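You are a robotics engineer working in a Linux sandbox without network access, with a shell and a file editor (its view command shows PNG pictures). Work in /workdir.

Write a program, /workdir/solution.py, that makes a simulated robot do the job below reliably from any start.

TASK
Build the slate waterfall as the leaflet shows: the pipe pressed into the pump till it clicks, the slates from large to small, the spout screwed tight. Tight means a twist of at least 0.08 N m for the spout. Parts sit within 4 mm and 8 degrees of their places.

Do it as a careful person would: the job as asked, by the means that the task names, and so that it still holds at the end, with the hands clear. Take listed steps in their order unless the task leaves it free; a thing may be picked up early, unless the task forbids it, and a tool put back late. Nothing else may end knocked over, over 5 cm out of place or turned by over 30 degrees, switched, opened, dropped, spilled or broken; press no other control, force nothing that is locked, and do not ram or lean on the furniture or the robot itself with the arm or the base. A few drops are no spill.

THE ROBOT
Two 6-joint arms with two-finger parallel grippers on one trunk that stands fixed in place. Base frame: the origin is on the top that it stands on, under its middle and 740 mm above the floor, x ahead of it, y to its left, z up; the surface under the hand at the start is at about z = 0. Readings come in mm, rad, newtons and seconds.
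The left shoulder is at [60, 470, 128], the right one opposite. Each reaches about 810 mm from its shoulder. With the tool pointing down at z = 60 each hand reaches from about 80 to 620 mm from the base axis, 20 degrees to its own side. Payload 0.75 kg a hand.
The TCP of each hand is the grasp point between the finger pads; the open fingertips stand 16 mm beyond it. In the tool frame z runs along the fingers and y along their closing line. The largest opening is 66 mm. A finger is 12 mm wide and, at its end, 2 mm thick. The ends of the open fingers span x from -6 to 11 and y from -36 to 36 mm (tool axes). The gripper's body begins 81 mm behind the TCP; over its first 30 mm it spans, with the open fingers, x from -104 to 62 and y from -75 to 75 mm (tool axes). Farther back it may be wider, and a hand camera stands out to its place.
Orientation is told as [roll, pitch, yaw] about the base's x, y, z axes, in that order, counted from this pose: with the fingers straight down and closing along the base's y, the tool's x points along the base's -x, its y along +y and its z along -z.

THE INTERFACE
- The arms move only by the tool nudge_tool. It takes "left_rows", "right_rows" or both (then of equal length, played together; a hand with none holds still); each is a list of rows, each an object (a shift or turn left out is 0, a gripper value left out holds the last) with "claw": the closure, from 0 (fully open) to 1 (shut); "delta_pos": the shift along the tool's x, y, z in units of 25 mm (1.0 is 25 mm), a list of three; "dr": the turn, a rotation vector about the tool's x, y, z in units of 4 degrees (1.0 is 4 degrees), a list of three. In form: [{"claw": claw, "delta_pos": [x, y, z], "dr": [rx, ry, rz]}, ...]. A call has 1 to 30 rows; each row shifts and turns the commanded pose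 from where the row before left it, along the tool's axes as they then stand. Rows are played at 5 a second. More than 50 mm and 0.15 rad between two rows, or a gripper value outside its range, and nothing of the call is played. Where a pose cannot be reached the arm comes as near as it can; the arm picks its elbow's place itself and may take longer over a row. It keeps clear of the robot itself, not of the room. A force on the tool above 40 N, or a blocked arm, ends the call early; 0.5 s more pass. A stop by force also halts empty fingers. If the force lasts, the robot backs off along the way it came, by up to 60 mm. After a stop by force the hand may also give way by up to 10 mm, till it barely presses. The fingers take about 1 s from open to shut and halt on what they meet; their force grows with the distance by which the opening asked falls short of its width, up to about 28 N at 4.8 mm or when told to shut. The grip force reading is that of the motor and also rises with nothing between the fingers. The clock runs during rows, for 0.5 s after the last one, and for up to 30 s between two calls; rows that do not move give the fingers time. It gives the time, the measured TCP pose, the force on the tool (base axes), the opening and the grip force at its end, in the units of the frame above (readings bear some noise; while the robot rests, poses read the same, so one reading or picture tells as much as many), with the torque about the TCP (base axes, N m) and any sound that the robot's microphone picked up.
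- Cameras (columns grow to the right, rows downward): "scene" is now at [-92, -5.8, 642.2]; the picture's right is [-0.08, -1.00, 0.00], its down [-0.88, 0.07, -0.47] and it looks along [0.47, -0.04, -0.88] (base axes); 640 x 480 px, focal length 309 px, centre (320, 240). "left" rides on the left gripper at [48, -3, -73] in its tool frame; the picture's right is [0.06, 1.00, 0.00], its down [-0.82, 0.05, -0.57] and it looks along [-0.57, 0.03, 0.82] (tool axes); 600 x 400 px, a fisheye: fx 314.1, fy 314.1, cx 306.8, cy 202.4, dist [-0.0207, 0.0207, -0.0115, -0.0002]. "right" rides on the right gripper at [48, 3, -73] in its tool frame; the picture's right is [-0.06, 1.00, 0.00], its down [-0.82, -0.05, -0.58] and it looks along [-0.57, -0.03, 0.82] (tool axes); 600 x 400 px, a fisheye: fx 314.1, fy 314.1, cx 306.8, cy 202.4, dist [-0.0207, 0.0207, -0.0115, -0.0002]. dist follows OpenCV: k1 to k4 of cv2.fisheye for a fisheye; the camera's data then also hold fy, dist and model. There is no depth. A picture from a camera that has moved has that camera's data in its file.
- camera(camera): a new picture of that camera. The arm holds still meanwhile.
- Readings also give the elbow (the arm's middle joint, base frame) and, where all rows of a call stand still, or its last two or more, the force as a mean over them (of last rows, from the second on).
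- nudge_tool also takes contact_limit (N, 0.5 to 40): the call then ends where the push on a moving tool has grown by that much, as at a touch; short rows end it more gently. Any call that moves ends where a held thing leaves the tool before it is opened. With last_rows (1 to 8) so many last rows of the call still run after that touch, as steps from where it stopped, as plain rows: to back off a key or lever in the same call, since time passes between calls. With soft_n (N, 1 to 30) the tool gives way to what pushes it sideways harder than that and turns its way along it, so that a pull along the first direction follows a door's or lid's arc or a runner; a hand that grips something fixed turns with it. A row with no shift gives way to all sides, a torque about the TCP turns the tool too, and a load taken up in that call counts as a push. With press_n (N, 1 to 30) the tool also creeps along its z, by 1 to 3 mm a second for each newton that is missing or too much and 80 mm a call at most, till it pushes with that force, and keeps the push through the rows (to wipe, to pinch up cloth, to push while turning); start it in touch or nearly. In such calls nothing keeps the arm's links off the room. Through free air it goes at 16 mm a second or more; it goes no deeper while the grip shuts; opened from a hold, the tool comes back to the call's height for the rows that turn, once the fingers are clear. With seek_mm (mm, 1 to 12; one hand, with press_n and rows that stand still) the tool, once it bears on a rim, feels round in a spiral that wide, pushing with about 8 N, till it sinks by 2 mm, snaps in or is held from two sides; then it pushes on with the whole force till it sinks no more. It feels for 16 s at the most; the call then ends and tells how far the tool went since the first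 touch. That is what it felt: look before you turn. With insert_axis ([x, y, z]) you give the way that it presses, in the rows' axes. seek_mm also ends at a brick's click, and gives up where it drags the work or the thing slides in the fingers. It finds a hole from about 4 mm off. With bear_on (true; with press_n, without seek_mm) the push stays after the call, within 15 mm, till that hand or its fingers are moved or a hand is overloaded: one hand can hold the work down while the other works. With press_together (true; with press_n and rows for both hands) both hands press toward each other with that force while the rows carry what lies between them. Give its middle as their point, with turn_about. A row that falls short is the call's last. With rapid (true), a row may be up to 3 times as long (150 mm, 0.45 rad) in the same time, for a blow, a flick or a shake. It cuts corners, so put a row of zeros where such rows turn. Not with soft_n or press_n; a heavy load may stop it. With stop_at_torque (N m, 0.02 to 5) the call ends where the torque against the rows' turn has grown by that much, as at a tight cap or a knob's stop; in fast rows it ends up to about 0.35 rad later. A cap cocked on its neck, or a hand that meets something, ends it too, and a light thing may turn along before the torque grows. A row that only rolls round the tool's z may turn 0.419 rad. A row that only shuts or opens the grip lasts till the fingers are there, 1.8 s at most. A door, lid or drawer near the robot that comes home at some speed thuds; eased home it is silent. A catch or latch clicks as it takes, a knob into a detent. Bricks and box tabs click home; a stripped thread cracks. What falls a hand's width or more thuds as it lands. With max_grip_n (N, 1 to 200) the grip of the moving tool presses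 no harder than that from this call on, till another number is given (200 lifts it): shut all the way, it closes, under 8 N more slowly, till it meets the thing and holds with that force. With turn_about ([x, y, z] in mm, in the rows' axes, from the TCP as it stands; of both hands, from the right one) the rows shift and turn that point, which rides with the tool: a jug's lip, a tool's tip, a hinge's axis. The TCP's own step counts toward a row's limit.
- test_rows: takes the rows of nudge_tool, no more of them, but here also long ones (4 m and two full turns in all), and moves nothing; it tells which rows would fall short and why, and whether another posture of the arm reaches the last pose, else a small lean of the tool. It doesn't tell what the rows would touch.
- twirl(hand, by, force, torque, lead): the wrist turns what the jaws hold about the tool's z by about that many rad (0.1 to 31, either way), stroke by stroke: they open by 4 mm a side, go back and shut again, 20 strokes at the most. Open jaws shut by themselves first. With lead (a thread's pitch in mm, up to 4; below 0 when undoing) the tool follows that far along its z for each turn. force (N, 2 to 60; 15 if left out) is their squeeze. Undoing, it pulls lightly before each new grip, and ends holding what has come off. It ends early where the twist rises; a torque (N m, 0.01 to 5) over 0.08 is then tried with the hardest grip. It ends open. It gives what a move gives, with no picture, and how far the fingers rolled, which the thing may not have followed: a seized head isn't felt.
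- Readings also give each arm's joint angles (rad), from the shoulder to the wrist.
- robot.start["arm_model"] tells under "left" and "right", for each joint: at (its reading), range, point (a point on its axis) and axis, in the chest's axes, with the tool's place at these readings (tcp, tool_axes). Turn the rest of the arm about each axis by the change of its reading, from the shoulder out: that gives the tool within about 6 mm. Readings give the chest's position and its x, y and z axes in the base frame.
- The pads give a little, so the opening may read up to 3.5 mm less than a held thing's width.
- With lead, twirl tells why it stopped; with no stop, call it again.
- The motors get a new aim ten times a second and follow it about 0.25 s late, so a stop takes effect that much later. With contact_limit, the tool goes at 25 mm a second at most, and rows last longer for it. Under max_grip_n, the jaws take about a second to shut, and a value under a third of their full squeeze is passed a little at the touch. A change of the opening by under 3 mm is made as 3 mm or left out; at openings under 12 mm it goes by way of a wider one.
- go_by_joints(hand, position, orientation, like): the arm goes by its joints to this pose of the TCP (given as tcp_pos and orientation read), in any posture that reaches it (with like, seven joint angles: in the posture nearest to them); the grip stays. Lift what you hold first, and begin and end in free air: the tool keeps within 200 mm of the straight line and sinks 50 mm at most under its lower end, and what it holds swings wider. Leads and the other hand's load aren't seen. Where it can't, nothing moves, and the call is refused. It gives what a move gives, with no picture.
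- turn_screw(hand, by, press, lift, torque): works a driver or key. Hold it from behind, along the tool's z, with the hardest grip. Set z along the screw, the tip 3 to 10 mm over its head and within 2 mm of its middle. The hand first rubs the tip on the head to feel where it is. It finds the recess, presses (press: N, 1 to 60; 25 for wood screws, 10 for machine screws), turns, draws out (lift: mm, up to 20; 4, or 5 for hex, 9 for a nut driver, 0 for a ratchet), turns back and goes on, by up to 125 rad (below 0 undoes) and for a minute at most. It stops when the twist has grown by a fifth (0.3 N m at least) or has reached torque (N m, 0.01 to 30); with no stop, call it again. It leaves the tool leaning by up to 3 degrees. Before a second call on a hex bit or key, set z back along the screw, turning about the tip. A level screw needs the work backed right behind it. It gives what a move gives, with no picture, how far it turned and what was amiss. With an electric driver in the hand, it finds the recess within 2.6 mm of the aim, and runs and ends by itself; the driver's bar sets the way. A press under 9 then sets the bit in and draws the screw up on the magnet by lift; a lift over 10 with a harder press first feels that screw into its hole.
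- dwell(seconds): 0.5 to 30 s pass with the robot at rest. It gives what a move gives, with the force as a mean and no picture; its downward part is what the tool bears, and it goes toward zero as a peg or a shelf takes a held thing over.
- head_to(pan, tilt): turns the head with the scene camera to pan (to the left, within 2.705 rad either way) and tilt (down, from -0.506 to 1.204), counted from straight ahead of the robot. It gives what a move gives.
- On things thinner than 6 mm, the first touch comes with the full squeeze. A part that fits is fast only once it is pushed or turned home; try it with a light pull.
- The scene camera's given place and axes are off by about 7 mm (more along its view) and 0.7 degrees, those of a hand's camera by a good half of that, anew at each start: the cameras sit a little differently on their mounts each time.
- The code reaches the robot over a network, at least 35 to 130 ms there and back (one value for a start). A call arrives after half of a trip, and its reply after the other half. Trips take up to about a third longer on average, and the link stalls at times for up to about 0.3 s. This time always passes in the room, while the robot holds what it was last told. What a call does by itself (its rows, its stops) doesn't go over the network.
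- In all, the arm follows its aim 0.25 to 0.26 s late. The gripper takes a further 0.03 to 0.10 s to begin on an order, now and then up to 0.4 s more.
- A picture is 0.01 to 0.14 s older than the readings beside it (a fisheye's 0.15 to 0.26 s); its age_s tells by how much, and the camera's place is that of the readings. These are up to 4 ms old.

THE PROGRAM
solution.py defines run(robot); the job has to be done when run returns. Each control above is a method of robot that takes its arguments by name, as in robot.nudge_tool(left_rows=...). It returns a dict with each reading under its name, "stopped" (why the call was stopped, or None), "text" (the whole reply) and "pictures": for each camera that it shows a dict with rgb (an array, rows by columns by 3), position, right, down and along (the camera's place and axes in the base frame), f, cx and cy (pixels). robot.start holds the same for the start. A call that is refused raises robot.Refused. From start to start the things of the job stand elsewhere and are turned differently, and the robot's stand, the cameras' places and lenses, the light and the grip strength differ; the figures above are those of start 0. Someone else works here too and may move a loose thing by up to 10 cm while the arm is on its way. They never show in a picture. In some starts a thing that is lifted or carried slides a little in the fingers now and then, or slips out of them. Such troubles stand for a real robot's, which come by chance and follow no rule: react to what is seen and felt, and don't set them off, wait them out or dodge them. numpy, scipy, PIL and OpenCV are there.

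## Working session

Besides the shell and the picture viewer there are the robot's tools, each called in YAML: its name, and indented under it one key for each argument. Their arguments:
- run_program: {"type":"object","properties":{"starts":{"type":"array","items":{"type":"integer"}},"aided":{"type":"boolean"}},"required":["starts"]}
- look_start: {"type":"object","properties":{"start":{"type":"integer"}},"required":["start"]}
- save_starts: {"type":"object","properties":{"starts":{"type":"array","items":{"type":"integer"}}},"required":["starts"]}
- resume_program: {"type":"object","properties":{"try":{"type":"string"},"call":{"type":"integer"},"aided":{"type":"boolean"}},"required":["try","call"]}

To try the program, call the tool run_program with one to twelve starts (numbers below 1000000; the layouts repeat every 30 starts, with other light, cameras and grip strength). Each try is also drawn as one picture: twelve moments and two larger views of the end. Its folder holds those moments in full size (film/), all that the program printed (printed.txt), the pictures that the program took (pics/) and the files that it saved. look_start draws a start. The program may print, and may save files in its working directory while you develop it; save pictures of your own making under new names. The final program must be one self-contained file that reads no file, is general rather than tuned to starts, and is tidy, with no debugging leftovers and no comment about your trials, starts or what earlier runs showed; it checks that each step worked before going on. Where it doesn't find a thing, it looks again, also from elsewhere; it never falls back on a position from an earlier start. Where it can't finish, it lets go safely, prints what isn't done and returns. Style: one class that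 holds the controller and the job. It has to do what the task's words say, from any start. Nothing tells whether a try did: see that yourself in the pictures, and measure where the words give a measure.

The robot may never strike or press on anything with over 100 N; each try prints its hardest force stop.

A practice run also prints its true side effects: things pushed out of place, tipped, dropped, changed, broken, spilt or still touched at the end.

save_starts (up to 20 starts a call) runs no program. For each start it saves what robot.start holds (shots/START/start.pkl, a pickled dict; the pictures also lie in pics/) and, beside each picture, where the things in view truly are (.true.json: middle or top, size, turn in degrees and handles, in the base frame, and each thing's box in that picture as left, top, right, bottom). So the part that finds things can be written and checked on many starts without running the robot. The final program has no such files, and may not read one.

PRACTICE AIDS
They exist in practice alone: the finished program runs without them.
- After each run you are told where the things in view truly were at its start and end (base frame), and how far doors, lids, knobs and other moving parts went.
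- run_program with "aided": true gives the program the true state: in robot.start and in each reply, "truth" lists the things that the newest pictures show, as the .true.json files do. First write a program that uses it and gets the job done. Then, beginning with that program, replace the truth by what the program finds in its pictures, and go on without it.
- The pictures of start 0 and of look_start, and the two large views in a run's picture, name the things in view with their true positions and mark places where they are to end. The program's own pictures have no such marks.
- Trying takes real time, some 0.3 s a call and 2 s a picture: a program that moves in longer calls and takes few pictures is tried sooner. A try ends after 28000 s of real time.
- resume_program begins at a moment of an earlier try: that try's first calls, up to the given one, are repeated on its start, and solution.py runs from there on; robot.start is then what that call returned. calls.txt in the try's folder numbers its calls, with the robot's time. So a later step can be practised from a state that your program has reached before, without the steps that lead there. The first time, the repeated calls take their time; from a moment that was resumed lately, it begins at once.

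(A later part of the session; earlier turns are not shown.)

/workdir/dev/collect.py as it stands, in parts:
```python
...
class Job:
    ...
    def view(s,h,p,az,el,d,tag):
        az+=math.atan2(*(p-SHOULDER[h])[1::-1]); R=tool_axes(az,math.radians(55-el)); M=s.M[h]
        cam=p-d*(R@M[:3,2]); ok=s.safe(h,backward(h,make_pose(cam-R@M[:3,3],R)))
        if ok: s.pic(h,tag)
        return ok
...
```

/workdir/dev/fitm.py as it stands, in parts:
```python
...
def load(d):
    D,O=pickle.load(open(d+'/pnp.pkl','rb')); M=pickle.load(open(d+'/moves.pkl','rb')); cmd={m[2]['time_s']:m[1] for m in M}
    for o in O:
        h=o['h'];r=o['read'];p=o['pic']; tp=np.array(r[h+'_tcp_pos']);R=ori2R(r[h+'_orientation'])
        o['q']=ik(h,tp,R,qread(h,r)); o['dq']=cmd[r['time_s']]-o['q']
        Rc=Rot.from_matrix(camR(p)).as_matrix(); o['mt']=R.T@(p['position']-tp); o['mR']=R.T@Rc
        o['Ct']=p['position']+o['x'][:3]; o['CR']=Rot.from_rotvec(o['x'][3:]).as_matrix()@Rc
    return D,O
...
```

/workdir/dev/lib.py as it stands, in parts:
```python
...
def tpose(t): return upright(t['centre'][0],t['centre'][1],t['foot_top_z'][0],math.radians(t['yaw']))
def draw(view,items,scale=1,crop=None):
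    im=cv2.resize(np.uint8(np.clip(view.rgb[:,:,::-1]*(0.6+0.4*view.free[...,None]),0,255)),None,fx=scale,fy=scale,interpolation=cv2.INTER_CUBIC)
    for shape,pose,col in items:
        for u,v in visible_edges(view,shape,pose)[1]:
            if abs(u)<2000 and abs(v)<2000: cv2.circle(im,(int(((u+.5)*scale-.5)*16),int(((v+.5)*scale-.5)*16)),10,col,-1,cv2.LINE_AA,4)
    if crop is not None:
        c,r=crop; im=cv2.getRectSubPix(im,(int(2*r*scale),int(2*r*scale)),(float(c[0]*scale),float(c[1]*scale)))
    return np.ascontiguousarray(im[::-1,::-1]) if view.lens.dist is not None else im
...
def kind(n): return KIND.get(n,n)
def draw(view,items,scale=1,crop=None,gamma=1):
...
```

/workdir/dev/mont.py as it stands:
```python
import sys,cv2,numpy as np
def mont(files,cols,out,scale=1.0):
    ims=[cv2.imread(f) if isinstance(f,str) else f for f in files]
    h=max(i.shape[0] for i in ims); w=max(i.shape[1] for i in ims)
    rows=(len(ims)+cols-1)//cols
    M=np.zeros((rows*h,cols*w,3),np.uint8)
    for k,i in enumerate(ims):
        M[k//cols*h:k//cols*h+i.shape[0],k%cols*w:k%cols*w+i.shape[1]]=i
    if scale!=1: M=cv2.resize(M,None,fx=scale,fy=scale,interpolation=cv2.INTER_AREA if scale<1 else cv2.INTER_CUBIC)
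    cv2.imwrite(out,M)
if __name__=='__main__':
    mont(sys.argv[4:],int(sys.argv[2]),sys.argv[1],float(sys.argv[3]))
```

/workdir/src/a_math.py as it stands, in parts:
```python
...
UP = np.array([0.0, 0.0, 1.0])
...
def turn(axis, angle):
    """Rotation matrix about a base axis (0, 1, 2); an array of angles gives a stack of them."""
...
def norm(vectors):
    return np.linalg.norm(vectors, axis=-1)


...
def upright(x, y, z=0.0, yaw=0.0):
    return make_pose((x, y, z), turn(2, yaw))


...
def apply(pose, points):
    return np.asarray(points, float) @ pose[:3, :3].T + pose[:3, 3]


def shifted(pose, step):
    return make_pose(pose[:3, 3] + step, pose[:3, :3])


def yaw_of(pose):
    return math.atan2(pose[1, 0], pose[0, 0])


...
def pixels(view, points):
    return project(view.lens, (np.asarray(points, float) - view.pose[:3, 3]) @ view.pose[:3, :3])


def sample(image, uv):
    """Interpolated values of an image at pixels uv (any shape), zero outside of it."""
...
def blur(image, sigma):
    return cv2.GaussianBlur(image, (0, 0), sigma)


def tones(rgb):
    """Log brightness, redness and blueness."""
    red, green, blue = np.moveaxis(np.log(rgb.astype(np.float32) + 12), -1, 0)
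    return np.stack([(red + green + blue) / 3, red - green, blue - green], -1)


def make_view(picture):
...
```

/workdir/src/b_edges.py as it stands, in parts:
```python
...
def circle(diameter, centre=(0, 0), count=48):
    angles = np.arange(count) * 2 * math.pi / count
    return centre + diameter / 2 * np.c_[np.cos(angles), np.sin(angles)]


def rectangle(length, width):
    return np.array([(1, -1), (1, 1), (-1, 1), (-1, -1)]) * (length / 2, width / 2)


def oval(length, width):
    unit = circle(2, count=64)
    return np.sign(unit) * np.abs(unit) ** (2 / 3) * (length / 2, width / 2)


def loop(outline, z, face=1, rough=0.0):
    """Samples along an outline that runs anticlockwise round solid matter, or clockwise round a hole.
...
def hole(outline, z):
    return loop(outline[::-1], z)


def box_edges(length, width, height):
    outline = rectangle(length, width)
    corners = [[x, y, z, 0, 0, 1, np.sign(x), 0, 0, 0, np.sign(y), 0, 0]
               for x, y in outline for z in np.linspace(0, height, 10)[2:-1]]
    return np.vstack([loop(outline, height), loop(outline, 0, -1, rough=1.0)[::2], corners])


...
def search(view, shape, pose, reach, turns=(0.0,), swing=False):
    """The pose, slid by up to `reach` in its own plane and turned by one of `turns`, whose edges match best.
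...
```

View /workdir/view/a.png

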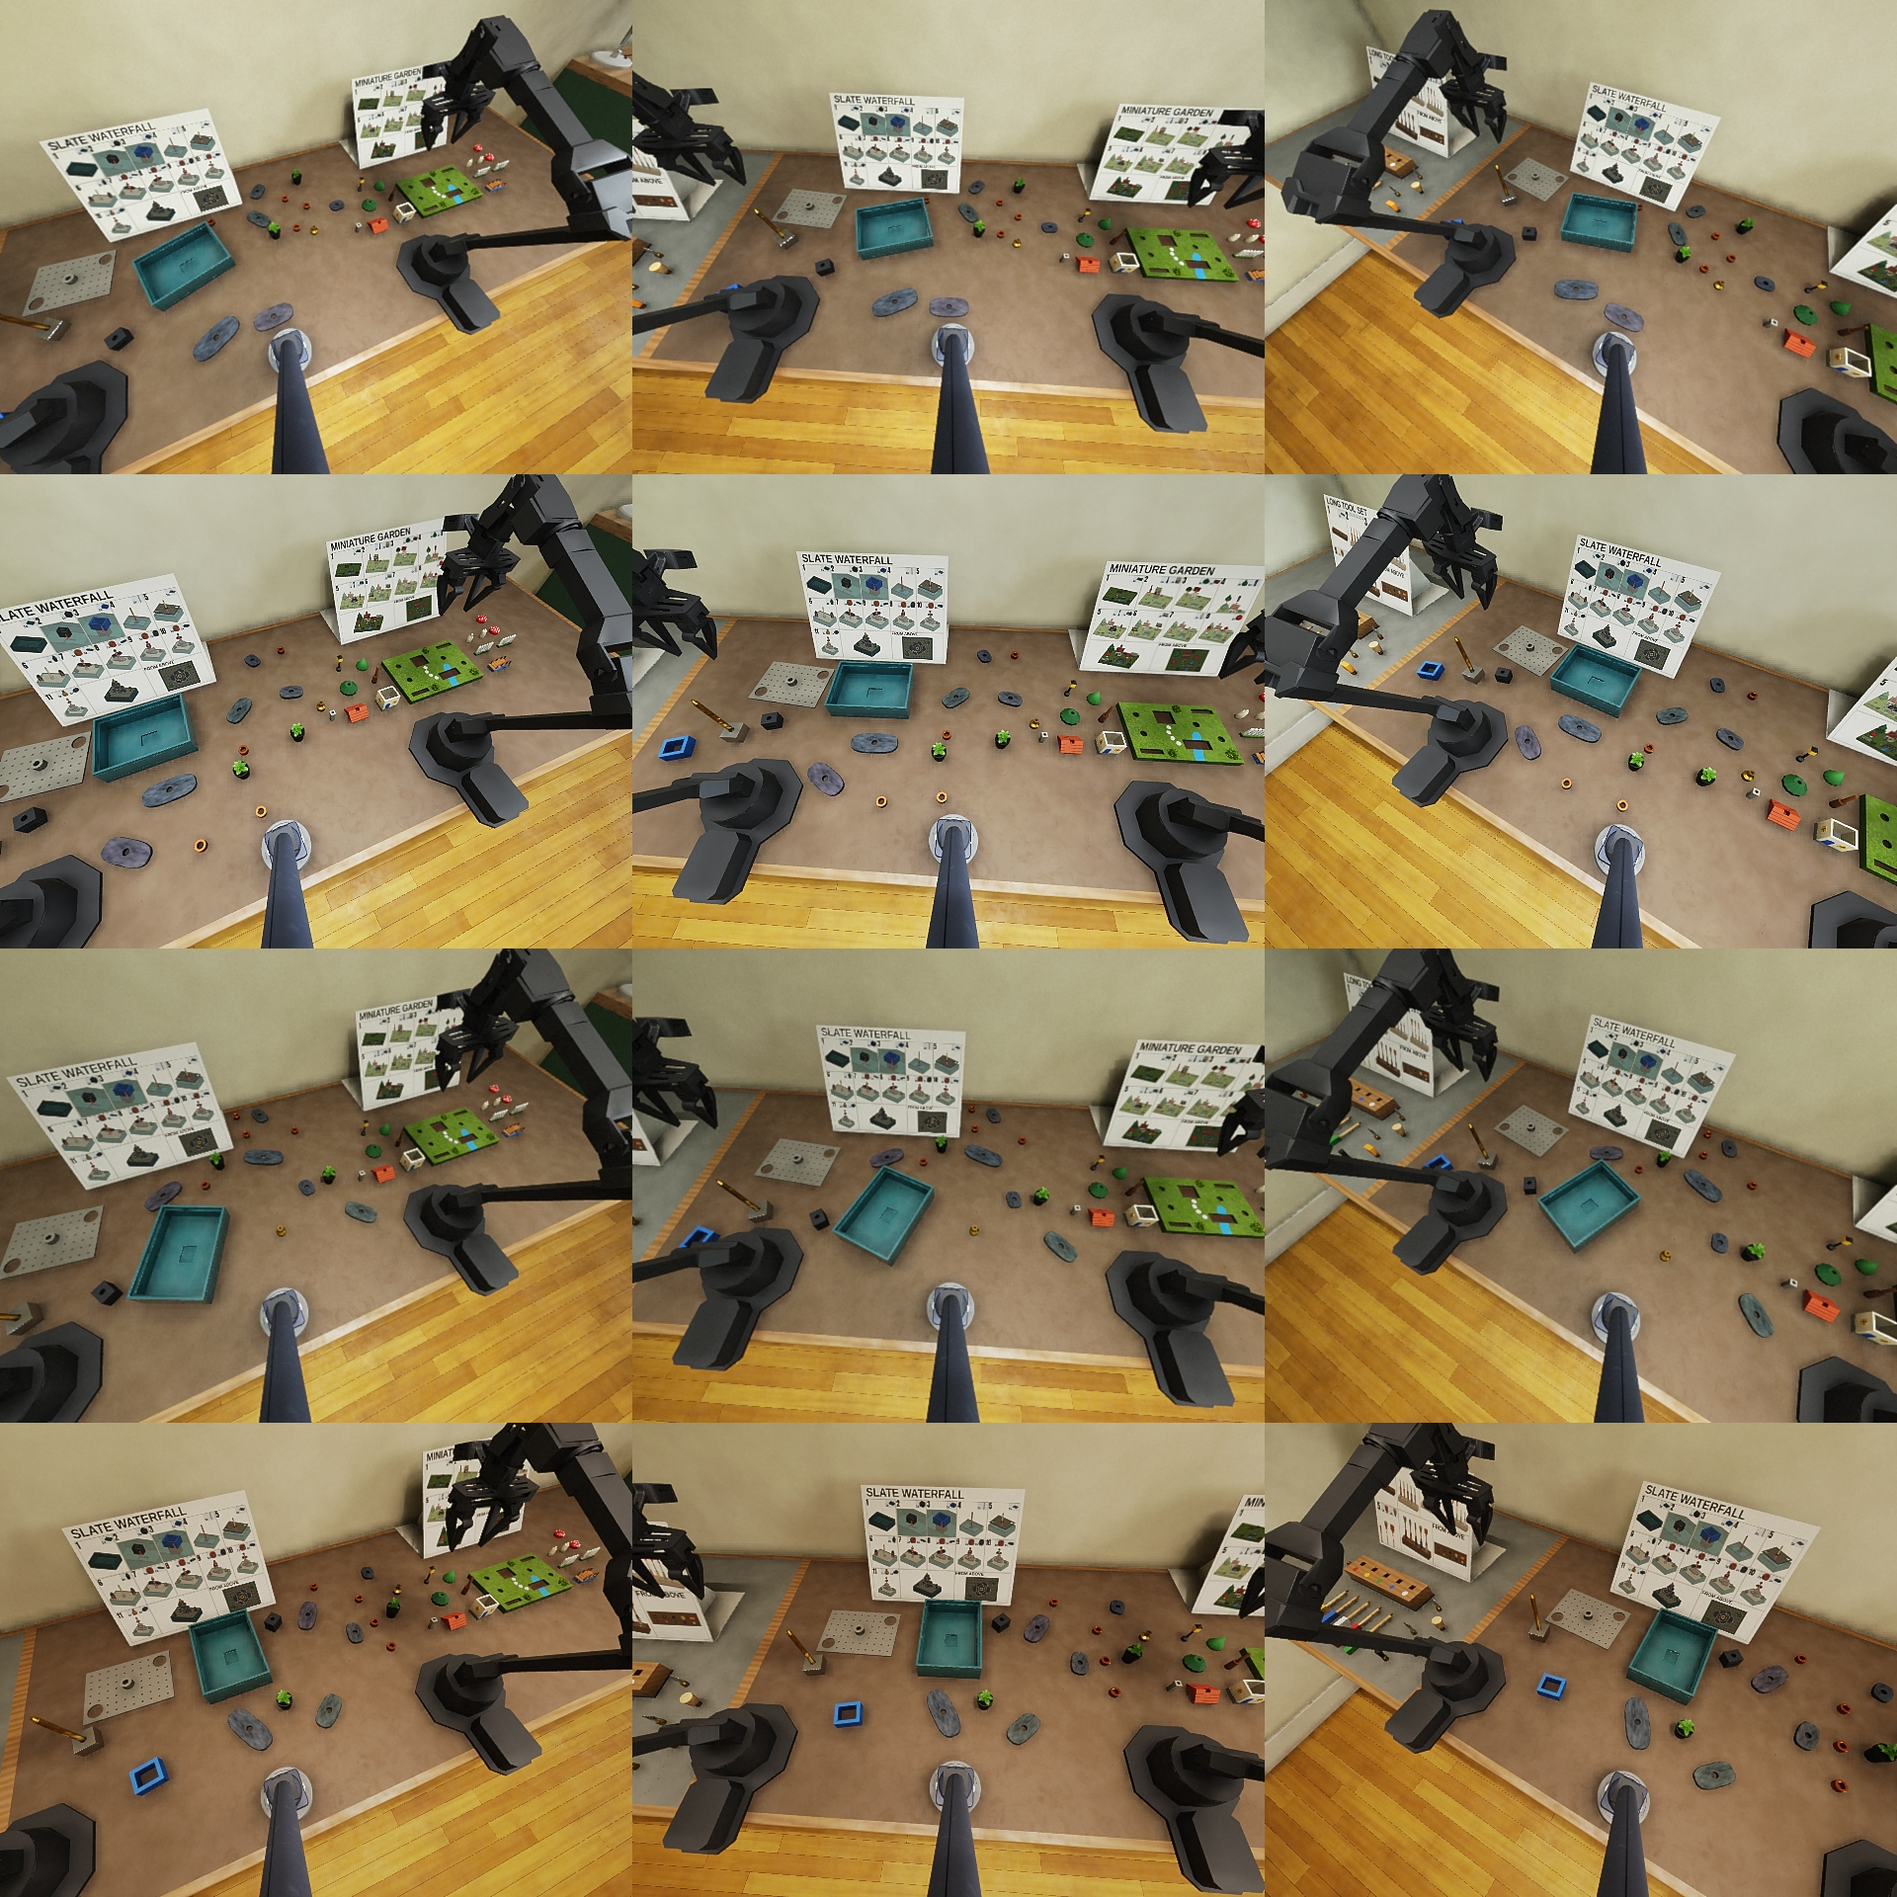

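```bash
cd /workdir; cat > dev/t19.py <<'E'
from lib import *
def table_tone(v):
    t=v.tones[::4,::4][v.free[::4,::4]>0]; t=t[(t[:,1]>.08)&(t[:,1]<.45)&(t[:,2]<-.05)&(t[:,2]>-.5)]; return np.median(t,0)
def table_tone2(v):
    g=np.stack(np.meshgrid(np.arange(-50,650,10),np.arange(-600,600,10),[0]),-1).reshape(-1,3); uv=pixels(v,g); t=sample(v.tones,uv)[sample(v.free,uv)>.99]
    t=t[(t[:,1]>.05)&(t[:,2]<-.03)]; return np.median(t,0)
R={}
def add(src,v,k,P):
    sh=SHAPES[k]; P=search(v,sh,P,12 if src=='scene' else 2); f=fit([v],sh,P,[3,3,0,0,0,0 if sh.round else .03])
    if f.support<0.55: return
    T=table_tone2(v); c=np.median(sample(v.tones,pixels(v,apply(f.pose,sh.patch))),0)-T
    R.setdefault((k,src),[]).append(np.r_[c,f.support,T])
for s in (31,33,36,37,38,41,45,49,53,58):
    L=pickle.load(open(f'runs/011_start{s}/log.pkl','rb'))
    for l in L[:3]:
        v=make_view(l['pictures']['scene'])
        for t in l['truth']:
            add('scene',v,kind(t['name']),tpose(t))
            if 'pipe' in t['name']: add('scene',v,'stand',shifted(tpose(t),-5*UP))
        if s in(0,30): add('scene',v,'spout',upright(336,-222))
for s in (0,30):
    for l in pickle.load(open(f'runs/014_start{s}/log.pkl','rb'))[:3]: add('scene',make_view(l['pictures']['scene']),'spout',upright(336,-222))
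for s,n,v,P in pickle.load(open('dev/views.pkl','rb')):
    v.rgb=v.rgb.astype(np.float32); v.free=v.free.astype(np.float32); v.tones=tones(v.rgb); add('hand',v,kind(n),shifted(P,5*UP*('pipe' in n)))
for k in sorted(R):
    a=np.array(R[k]); print('%-15s %-5s %3d'%(*k,len(a)),*[np.percentile(a[:,i],[3,50,97]) for i in range(4)], np.median(a[:,4:],0))
E
python3 dev/t19.py
```

```text
basin           hand   63 [-1.17 -0.48 -0.15] [-0.85 -0.63 -0.32] [0.22 0.26 0.31] [0.75 0.91 0.98] [ 4.94  0.19 -0.32]
basin           scene  28 [-0.43 -0.33 -0.17] [-0.84 -0.78 -0.7 ] [0.25 0.29 0.3 ] [0.64 0.9  0.99] [ 4.73  0.2  -0.28]
cup             hand   24 [-1.19 -0.72 -0.21] [-0.65 -0.58 -0.46] [-1.12 -0.84 -0.61] [0.58 0.75 0.9 ] [ 5.02  0.18 -0.32]
cup             scene  57 [-0.62 -0.27  0.09] [-0.65 -0.59 -0.47] [-1.04 -0.86 -0.64] [0.71 0.83 0.93] [ 4.73  0.19 -0.28]
deck            hand   14 [0.23 0.33 0.4 ] [-0.17 -0.16 -0.14] [0.13 0.16 0.18] [0.83 0.93 0.98] [ 4.75  0.22 -0.32]
deck            scene  30 [0.16 0.23 0.35] [-0.18 -0.15 -0.14] [0.11 0.13 0.16] [0.74 0.93 0.98] [ 4.72  0.2  -0.29]
jacket          hand   21 [-0.17  0.06  0.33] [-0.94 -0.89 -0.65] [0.32 0.62 0.8 ] [0.94 0.97 0.98] [ 4.91  0.17 -0.27]
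jacket          scene  25 [0.12 0.27 0.42] [-0.83 -0.74 -0.6 ] [0.49 0.61 0.7 ] [0.84 0.96 0.98] [ 4.71  0.2  -0.3 ]
large slate     hand   13 [-0.63 -0.3  -0.1 ] [-0.15 -0.14 -0.1 ] [0.28 0.34 0.36] [0.73 0.76 0.84] [ 4.93  0.22 -0.33]
large slate     scene  30 [-0.39 -0.18  0.21] [-0.16 -0.14 -0.11] [0.33 0.34 0.36] [0.88 0.95 0.98] [ 4.72  0.2  -0.29]
largest slate   hand   17 [-0.81 -0.3  -0.09] [-0.27 -0.23 -0.17] [0.23 0.29 0.33] [0.75 0.85 0.92] [ 5.07  0.14 -0.27]
largest slate   scene  30 [-0.23  0.01  0.2 ] [-0.29 -0.28 -0.24] [0.31 0.33 0.35] [0.9  0.95 0.98] [ 4.72  0.2  -0.29]
middle slate    hand    9 [-0.62 -0.18 -0.04] [-0.31 -0.26 -0.2 ] [0.18 0.2  0.23] [0.66 0.77 0.92] [ 4.95  0.2  -0.32]
middle slate    scene  30 [-0.47 -0.16  0.14] [-0.31 -0.29 -0.26] [0.19 0.23 0.24] [0.88 0.93 0.98] [ 4.72  0.2  -0.29]
pipe            hand   29 [-1.1  -0.72  0.38] [-0.14  0.22  0.39] [-0.8  -0.57 -0.16] [0.57 0.7  0.94] [ 4.86  0.19 -0.3 ]
pipe            scene  28 [-1.75 -0.83 -0.61] [0.12 0.25 0.32] [-0.64 -0.53 -0.27] [0.72 0.85 0.94] [ 4.72  0.2  -0.29]
pump            hand    5 [-0.88 -0.57 -0.47] [-0.21 -0.19 -0.08] [0.16 0.24 0.27] [0.79 0.85 0.93] [ 4.75  0.17 -0.28]
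pump            scene  30 [-0.73 -0.5  -0.03] [-0.21 -0.18 -0.14] [0.2  0.24 0.27] [0.93 0.96 0.98] [ 4.72  0.2  -0.29]
small slate     hand   10 [-0.45 -0.14 -0.  ] [-0.21 -0.17 -0.14] [0.22 0.24 0.27] [0.72 0.8  0.9 ] [ 5.    0.19 -0.32]
small slate     scene  29 [-0.54 -0.33 -0.17] [-0.23 -0.22 -0.19] [0.25 0.27 0.28] [0.88 0.92 0.97] [ 4.73  0.19 -0.28]
smallest slate  hand   14 [-0.97 -0.46 -0.34] [-0.27 -0.24 -0.18] [0.26 0.31 0.36] [0.68 0.81 0.94] [ 4.99  0.15 -0.29]
smallest slate  scene  29 [-0.55 -0.12  0.07] [-0.26 -0.24 -0.22] [0.3  0.33 0.35] [0.76 0.92 0.96] [ 4.73  0.19 -0.28]
spacer          hand   11 [-0.51 -0.21  0.43] [-0.1   0.5   0.55] [-0.6  -0.48  0.2 ] [0.79 0.91 0.95] [ 5.07  0.17 -0.26]
spacer          scene 113 [-0.58 -0.33  0.31] [0.04 0.35 0.42] [-0.25 -0.18 -0.1 ] [0.64 0.76 0.94] [ 4.73  0.19 -0.28]
spout           hand   12 [-0.76 -0.46 -0.24] [0.12 0.17 0.22] [-0.96 -0.76 -0.6 ] [0.87 0.89 0.92] [ 4.92  0.19 -0.3 ]
spout           scene   6 [-0.45 -0.35 -0.25] [0.11 0.13 0.14] [-0.58 -0.46 -0.39] [0.8  0.82 0.86] [ 4.78  0.23 -0.31]
stand           scene  29 [-1.08  0.08  0.47] [-0.19 -0.16 -0.11] [0.07 0.12 0.22] [0.75 0.88 0.94] [ 4.73  0.19 -0.28]
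```

```bash
cd /workdir; cat > src/c_parts.py <<'E'
# ---------------------------------------------------------------- the kit
# A part's frame has its origin under its middle and x along its length.

def level(outline, z):
    return np.c_[outline, np.broadcast_to(z, len(outline))]


def make_shape(size, colour, patch, edges, profile=(), middle=None, tint=None, matt=True, shade=(-2, 2)):
    """`colour` is the part's redness and blueness beside the table's, and `shade` the range of its brightness.
    `patch` holds points of that colour; the fringe round the part holds points that lack it."""
    outline = circle(size[0] + 16, count=12) if profile else loop(rectangle(size[0] + 14, size[1] + 14), 0)[::4, :2]
    return Record(size=size, colour=np.float32(colour), shade=shade, patch=patch, edges=np.vstack(edges),
                  fringe=level(outline, patch[:, 2].mean()), profile=profile, round=bool(profile), matt=matt,
                  middle=size[2] if middle is None else middle, tint=None if tint is None else np.array(tint))


def frame_points(length, width, z):
    return loop(rectangle(length, width), z)[::3, :3]


def make_slate(length, width, colour):
    patch = level(np.vstack([oval(length * share, width * share)[::6] for share in (0.5, 0.8)]), 10)
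    return make_shape((length, width, 10), colour, patch,
                      [loop(oval(length - 1.5, width - 1), 9, rough=0.8), hole(circle(14.4), 10)], shade=(-1.1, 0.6))


def make_leaflet():
    """Its origin is the middle of the sheet's foot; the sheet leans back toward x."""
    edges = loop(rectangle(297, 420) + (148.5, 0), 0, rough=2.0)
    edges[:, :12] = (edges[:, :12].reshape(-1, 4, 3) @ LEAFLET_TILT.T).reshape(-1, 12)
    patch, fringe = ((frame_points(297 + extra, 420 + extra, 0) + (148.5, 0, 0)) @ LEAFLET_TILT.T for extra in (-14, 40))
    shape = make_shape((100, 100, 285), (-0.18, 0.23), patch, [edges], middle=0, tint=(0, 0, 1), shade=(0.25, 2))
    shape.fringe = fringe
    return shape


LEAFLET_TILT = turn(1, math.radians(18 - 90))
SLATES = ("largest slate", "large slate", "middle slate", "small slate", "smallest slate")
SLATE_COLOURS = ((-0.26, 0.32), (-0.14, 0.34), (-0.28, 0.22), (-0.2, 0.26), (-0.24, 0.32))
CUP_HOLES = ((78, 46), (-78, -46))
SHAPES = {
    "leaflet": make_leaflet(),
    "basin": make_shape((220, 160, 56), (-0.7, 0.28), frame_points(205, 145, 50),
                        [box_edges(220, 160, 56), hole(rectangle(210, 150), 56)], tint=(-1, 0.6, 0.4)),
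    "pump": make_shape((40, 32, 34), (-0.18, 0.23), frame_points(30, 22, 34),
                       [box_edges(40, 32, 34), hole(circle(12), 34)], shade=(-1.6, 0.3)),
    "jacket": make_shape((58, 50, 26), (-0.76, 0.6), frame_points(50, 42, 26),
                         [box_edges(58, 50, 26), hole(rectangle(42, 34), 26)]),
    "pipe": make_shape((12, 12, 158), (0.23, -0.53), level(np.zeros((12, 2)), np.linspace(65, 150, 12)),
                       [loop(circle(7.5), 158, rough=0.4)], [(6, 60, 6, 100), (6, 100, 6, 146), (4, 150, 4, 157)],
                       matt=False),
    "stand": make_shape((44, 44, 30), (-0.16, 0.14), frame_points(32, 32, 30), [box_edges(44, 44, 30)], matt=False),
    "deck": make_shape((208, 148, 21), (-0.16, 0.14), np.vstack([frame_points(90, 70, 6), frame_points(192, 132, 6)]),
                       [loop(rectangle(208, 148), 6), loop(circle(27.5), 21), hole(circle(13.6), 21),
                        *(hole(circle(35, centre), 6) for centre in CUP_HOLES)], middle=6, shade=(-0.4, 0.9)),
    "cup": make_shape((38, 38, 66), (-0.58, -0.8), level(circle(14, count=12), 52),
                      [loop(circle(38), 37.5), loop(circle(28), 0, -1, rough=1.0)],
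                      [(14, 0, 17, 29), (19, 30, 19, 37)], middle=37, matt=False),
    "spacer": make_shape((24, 24, 14), (0.36, -0.22), np.vstack([level(circle(19, count=8), z) for z in (8, 14)]),
                         [loop(circle(23.8), 14), hole(circle(14.4), 14), loop(circle(24), 0, -1, rough=0.7)],
                         [(12, 0, 12, 14)]),
    "spout": make_shape((25, 25, 29), (0.14, -0.55), level(circle(16, count=12), 13),
                        [loop(circle(14), 29), hole(circle(7.5), 29), loop(circle(25), 11.5, rough=0.4),
                         loop(circle(25), 0, -1, rough=0.7)], [(12.5, 0, 12.5, 11.5)], middle=20, matt=False),
    **{name: make_slate(124 - 18 * rank, 56 - 4 * rank, SLATE_COLOURS[rank]) for rank, name in enumerate(SLATES)},
}


E
cat > src/d_find.py <<'E'
# ---------------------------------------------------------------- finding parts on the table

TABLE = np.array([(-40.0, -700.0), (700.0, 800.0)])


def table_grid(spacing, corners=TABLE):
    steps = [np.arange(low, high, spacing) for low, high in np.transpose(corners)]
    return level(np.stack(np.meshgrid(*steps), -1).reshape(-1, 2), 0)


def beside_table(view):
    """The picture's tones less those of the bare table."""
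    uv = pixels(view, table_grid(8, [(-40, -600), (650, 650)]))
    seen = sample(view.tones, uv)[sample(view.free, uv) > 0.99]
    tan = seen[(seen[:, 1] > 0.05) & (seen[:, 2] < -0.03)]
    return view.tones - (np.median(tan, 0) if len(tan) > 20 else (4.8, 0.2, -0.3)).astype(np.float32)


def likeness(contrast, shape):
    """For each pixel, how well (0 to 1) it has the shape's colour."""
    strength = float(norm(shape.colour))
    along = contrast[..., 1:] @ shape.colour / strength ** 2
    across = contrast[..., 1:] @ (shape.colour[::-1] * np.float32([1, -1])) / strength
    hue = np.exp(-(across / (0.04 + 0.22 * strength * np.clip(along, 0.5, 1.5))) ** 2)
    lit = (contrast[..., 0] > shape.shade[0]) & (contrast[..., 0] < shape.shade[1])
    return np.clip(np.minimum(2 * along - 0.4, 5 - 2 * along), 0, 1) * hue * lit


def colour_share(view, alike, points):
    """The mean likeness over the unhidden points (the last axis but one); little in view counts against it."""
    uv = pixels(view, points)
    shown = sample(view.free, uv)
    return (sample(alike, uv) * shown).sum(-1) / np.maximum(shown.sum(-1), 0.5 * shown.shape[-1])


def slide_spread(shape, shift=4.0, swivel=0.08):
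    return [shift, shift, 0, 0, 0, 0 if shape.round else swivel]


def detect(view, kind, corners=TABLE, most=8):
    """Places where a part of this kind may stand, each with a score of its colour and its edges."""
    shape, base = SHAPES[kind], upright(0, 0, 5 if kind == "pipe" else 0)
    alike = likeness(beside_table(view), shape)
    spacing = np.clip(shape.size[1] / 5, 4, 16)
    grid = table_grid(spacing, corners)
    grid = grid[sample(cv2.dilate(blur(alike * view.free, 1), np.ones((9, 9))),
                       pixels(view, grid + shape.patch[0] * (1 if kind == "leaflet" else UP))) > 0.15]
    yaws = [0] if shape.round else np.radians([-8, 0, 8] if kind == "leaflet" else np.arange(0, 180, 15))
    response = np.array([colour_share(view, alike, grid[:, None] + apply(upright(0, 0, 0, yaw), shape.patch)) -
                         colour_share(view, alike, grid[:, None] + apply(upright(0, 0, 0, yaw), shape.fringe)) * 0.6
                         for yaw in yaws])
    best, found = response.max(0, initial=0), []
    while len(found) < most and best.max(initial=0) > 0.2:
        at = best.argmax()
        best[norm(grid - grid[at]) < max(0.6 * shape.size[1], 20)] = 0
        pose = upright(*grid[at], yaws[response[:, at].argmax()]) @ base
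        pose = search(view, shape, pose, 6 + 1.5 * spacing, (0,) if shape.round else np.radians(np.arange(-12, 13, 4)))
        result = fit([view], shape, pose, slide_spread(shape))
        colour = colour_share(view, alike, apply(result.pose, shape.patch))
        colour -= 0.5 * colour_share(view, alike, apply(result.pose, shape.fringe))
        found.append(Record(kind=kind, pose=result.pose,
                            score=result.support * min(1, 0.5 + result.seen * 0.7) * np.clip(0.35 + colour, 0, 1)))
    return sorted(found, key=lambda thing: -thing.score)


E
cat > dev/t20.py <<'E'
from lib import *
import time
for lean in (14,18,22):
  LEAFLET_TILT=turn(1,math.radians(lean-90)); import lib; lib.LEAFLET_TILT=LEAFLET_TILT; SHAPES['leaflet']=lib.make_leaflet(); ims=[]; o=[]
  for s in (31,33,36,37,38,41,45,49,53,58):
    L=pickle.load(open(f'runs/011_start{s}/log.pkl','rb'))
    for l in L[:2]:
        v=make_view(l['pictures']['scene']); t0=time.time(); F=detect(v,'leaflet',[(400,-1200),(700,600)],4)
        o.append(F[0].score)
        if lean==18:
            print(s,[(np.round(f.pose[:2,3]).tolist(),round(math.degrees(yaw_of(f.pose))),round(f.score,2)) for f in F],round(time.time()-t0,2))
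            if l is L[0]: ims.append(draw(v,[(SHAPES['leaflet'],f.pose,(0,0,255)) for f in F if f.score>.4])[:300])
  print(lean,np.mean(o))
  if ims: mont(ims[:9],3,'view/a.png')
E
python3 dev/t20.py | sed 's/np.float64//g'
```

```text
14 0.6217778202851189
31 [([521.0, 184.0], -2, (0.63)), ([521.0, 184.0], -2, (0.63)), ([536.0, -712.0], 0, (0.5)), ([536.0, 326.0], -6, (0.3))] 0.08
31 [([525.0, 208.0], -3, (0.68)), ([551.0, 252.0], -17, (0.54)), ([530.0, 311.0], -3, (0.37)), ([510.0, 134.0], -13, (0.28))] 0.08
33 [([524.0, -2.0], -1, (0.66)), ([526.0, -21.0], 9, (0.56)), ([526.0, 132.0], -1, (0.43)), ([524.0, 37.0], -1, (0.32))] 0.07
33 [([526.0, -7.0], -1, (0.69)), ([529.0, 129.0], -1, (0.43)), ([525.0, -96.0], -1, (0.42)), ([527.0, 32.0], -1, (0.31))] 0.07
36 [([529.0, 210.0], -1, (0.67)), ([529.0, 233.0], -1, (0.48)), ([530.0, 357.0], 0, (0.41)), ([526.0, 112.0], -1, (0.38))] 0.08
36 [([527.0, 207.0], -1, (0.67)), ([527.0, 233.0], -1, (0.48)), ([527.0, 358.0], 0, (0.33)), ([522.0, 137.0], -16, (0.22))] 0.08
37 [([540.0, 226.0], -1, (0.68)), ([540.0, 247.0], -1, (0.56)), ([542.0, 317.0], -1, (0.53)), ([538.0, 124.0], -1, (0.39))] 0.08
37 [([532.0, 209.0], -1, (0.68)), ([515.0, -584.0], -1, (0.5)), ([533.0, 249.0], -1, (0.49)), ([531.0, 132.0], -5, (0.31))] 0.08
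38 [([515.0, 8.0], 0, (0.61)), ([516.0, -84.0], 1, (0.37)), ([514.0, 144.0], 0, (0.36)), ([515.0, -87.0], 0, (0.35))] 0.08
38 [([519.0, 7.0], 0, (0.6)), ([518.0, 145.0], 0, (0.37)), ([520.0, -85.0], 1, (0.37)), ([518.0, 99.0], 0, (0.35))] 0.08
41 [([502.0, 89.0], -2, (0.67)), ([655.0, 154.0], -14, (0.51)), ([646.0, 76.0], -5, (0.39)), ([498.0, -11.0], -2, (0.36))] 0.08
41 [([504.0, 85.0], -2, (0.61)), ([656.0, 142.0], -13, (0.56)), ([503.0, 52.0], -2, (0.42)), ([634.0, 69.0], -8, (0.34))] 0.08
45 [([514.0, 247.0], -1, (0.73)), ([515.0, 299.0], -1, (0.55)), ([509.0, -554.0], 3, (0.47)), ([502.0, 369.0], 4, (0.29))] 0.08
45 [([512.0, 236.0], 0, (0.64)), ([513.0, 284.0], 0, (0.46)), ([512.0, 186.0], -1, (0.4)), ([628.0, 293.0], 0, (0.24))] 0.08
49 [([538.0, 59.0], 0, (0.65)), ([548.0, -21.0], -6, (0.32)), ([536.0, 160.0], -2, (0.27)), ([536.0, 180.0], -2, (0.27))] 0.08
49 [([543.0, 61.0], 0, (0.63)), ([559.0, 43.0], 8, (0.58)), ([670.0, 40.0], -1, (0.31)), ([549.0, 94.0], 2, (0.22))] 0.08
53 [([517.0, 110.0], 1, (0.76)), ([516.0, 216.0], 1, (0.44)), ([518.0, 13.0], 1, (0.33)), ([646.0, 102.0], -3, (0.33))] 0.08
53 [([522.0, 106.0], 1, (0.7)), ([522.0, 147.0], 1, (0.32)), ([524.0, 10.0], 1, (0.32)), ([652.0, 94.0], -2, (0.31))] 0.08
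58 [([527.0, 194.0], 1, (0.78)), ([526.0, 233.0], 1, (0.6)), ([526.0, 312.0], 0, (0.49)), ([646.0, 246.0], 1, (0.33))] 0.08
58 [([535.0, 203.0], 0, (0.69)), ([683.0, 280.0], -9, (0.44)), ([512.0, 123.0], -11, (0.37)), ([631.0, 189.0], 14, (0.28))] 0.08
18 0.6705510674029357
22 0.7388026775159484
```

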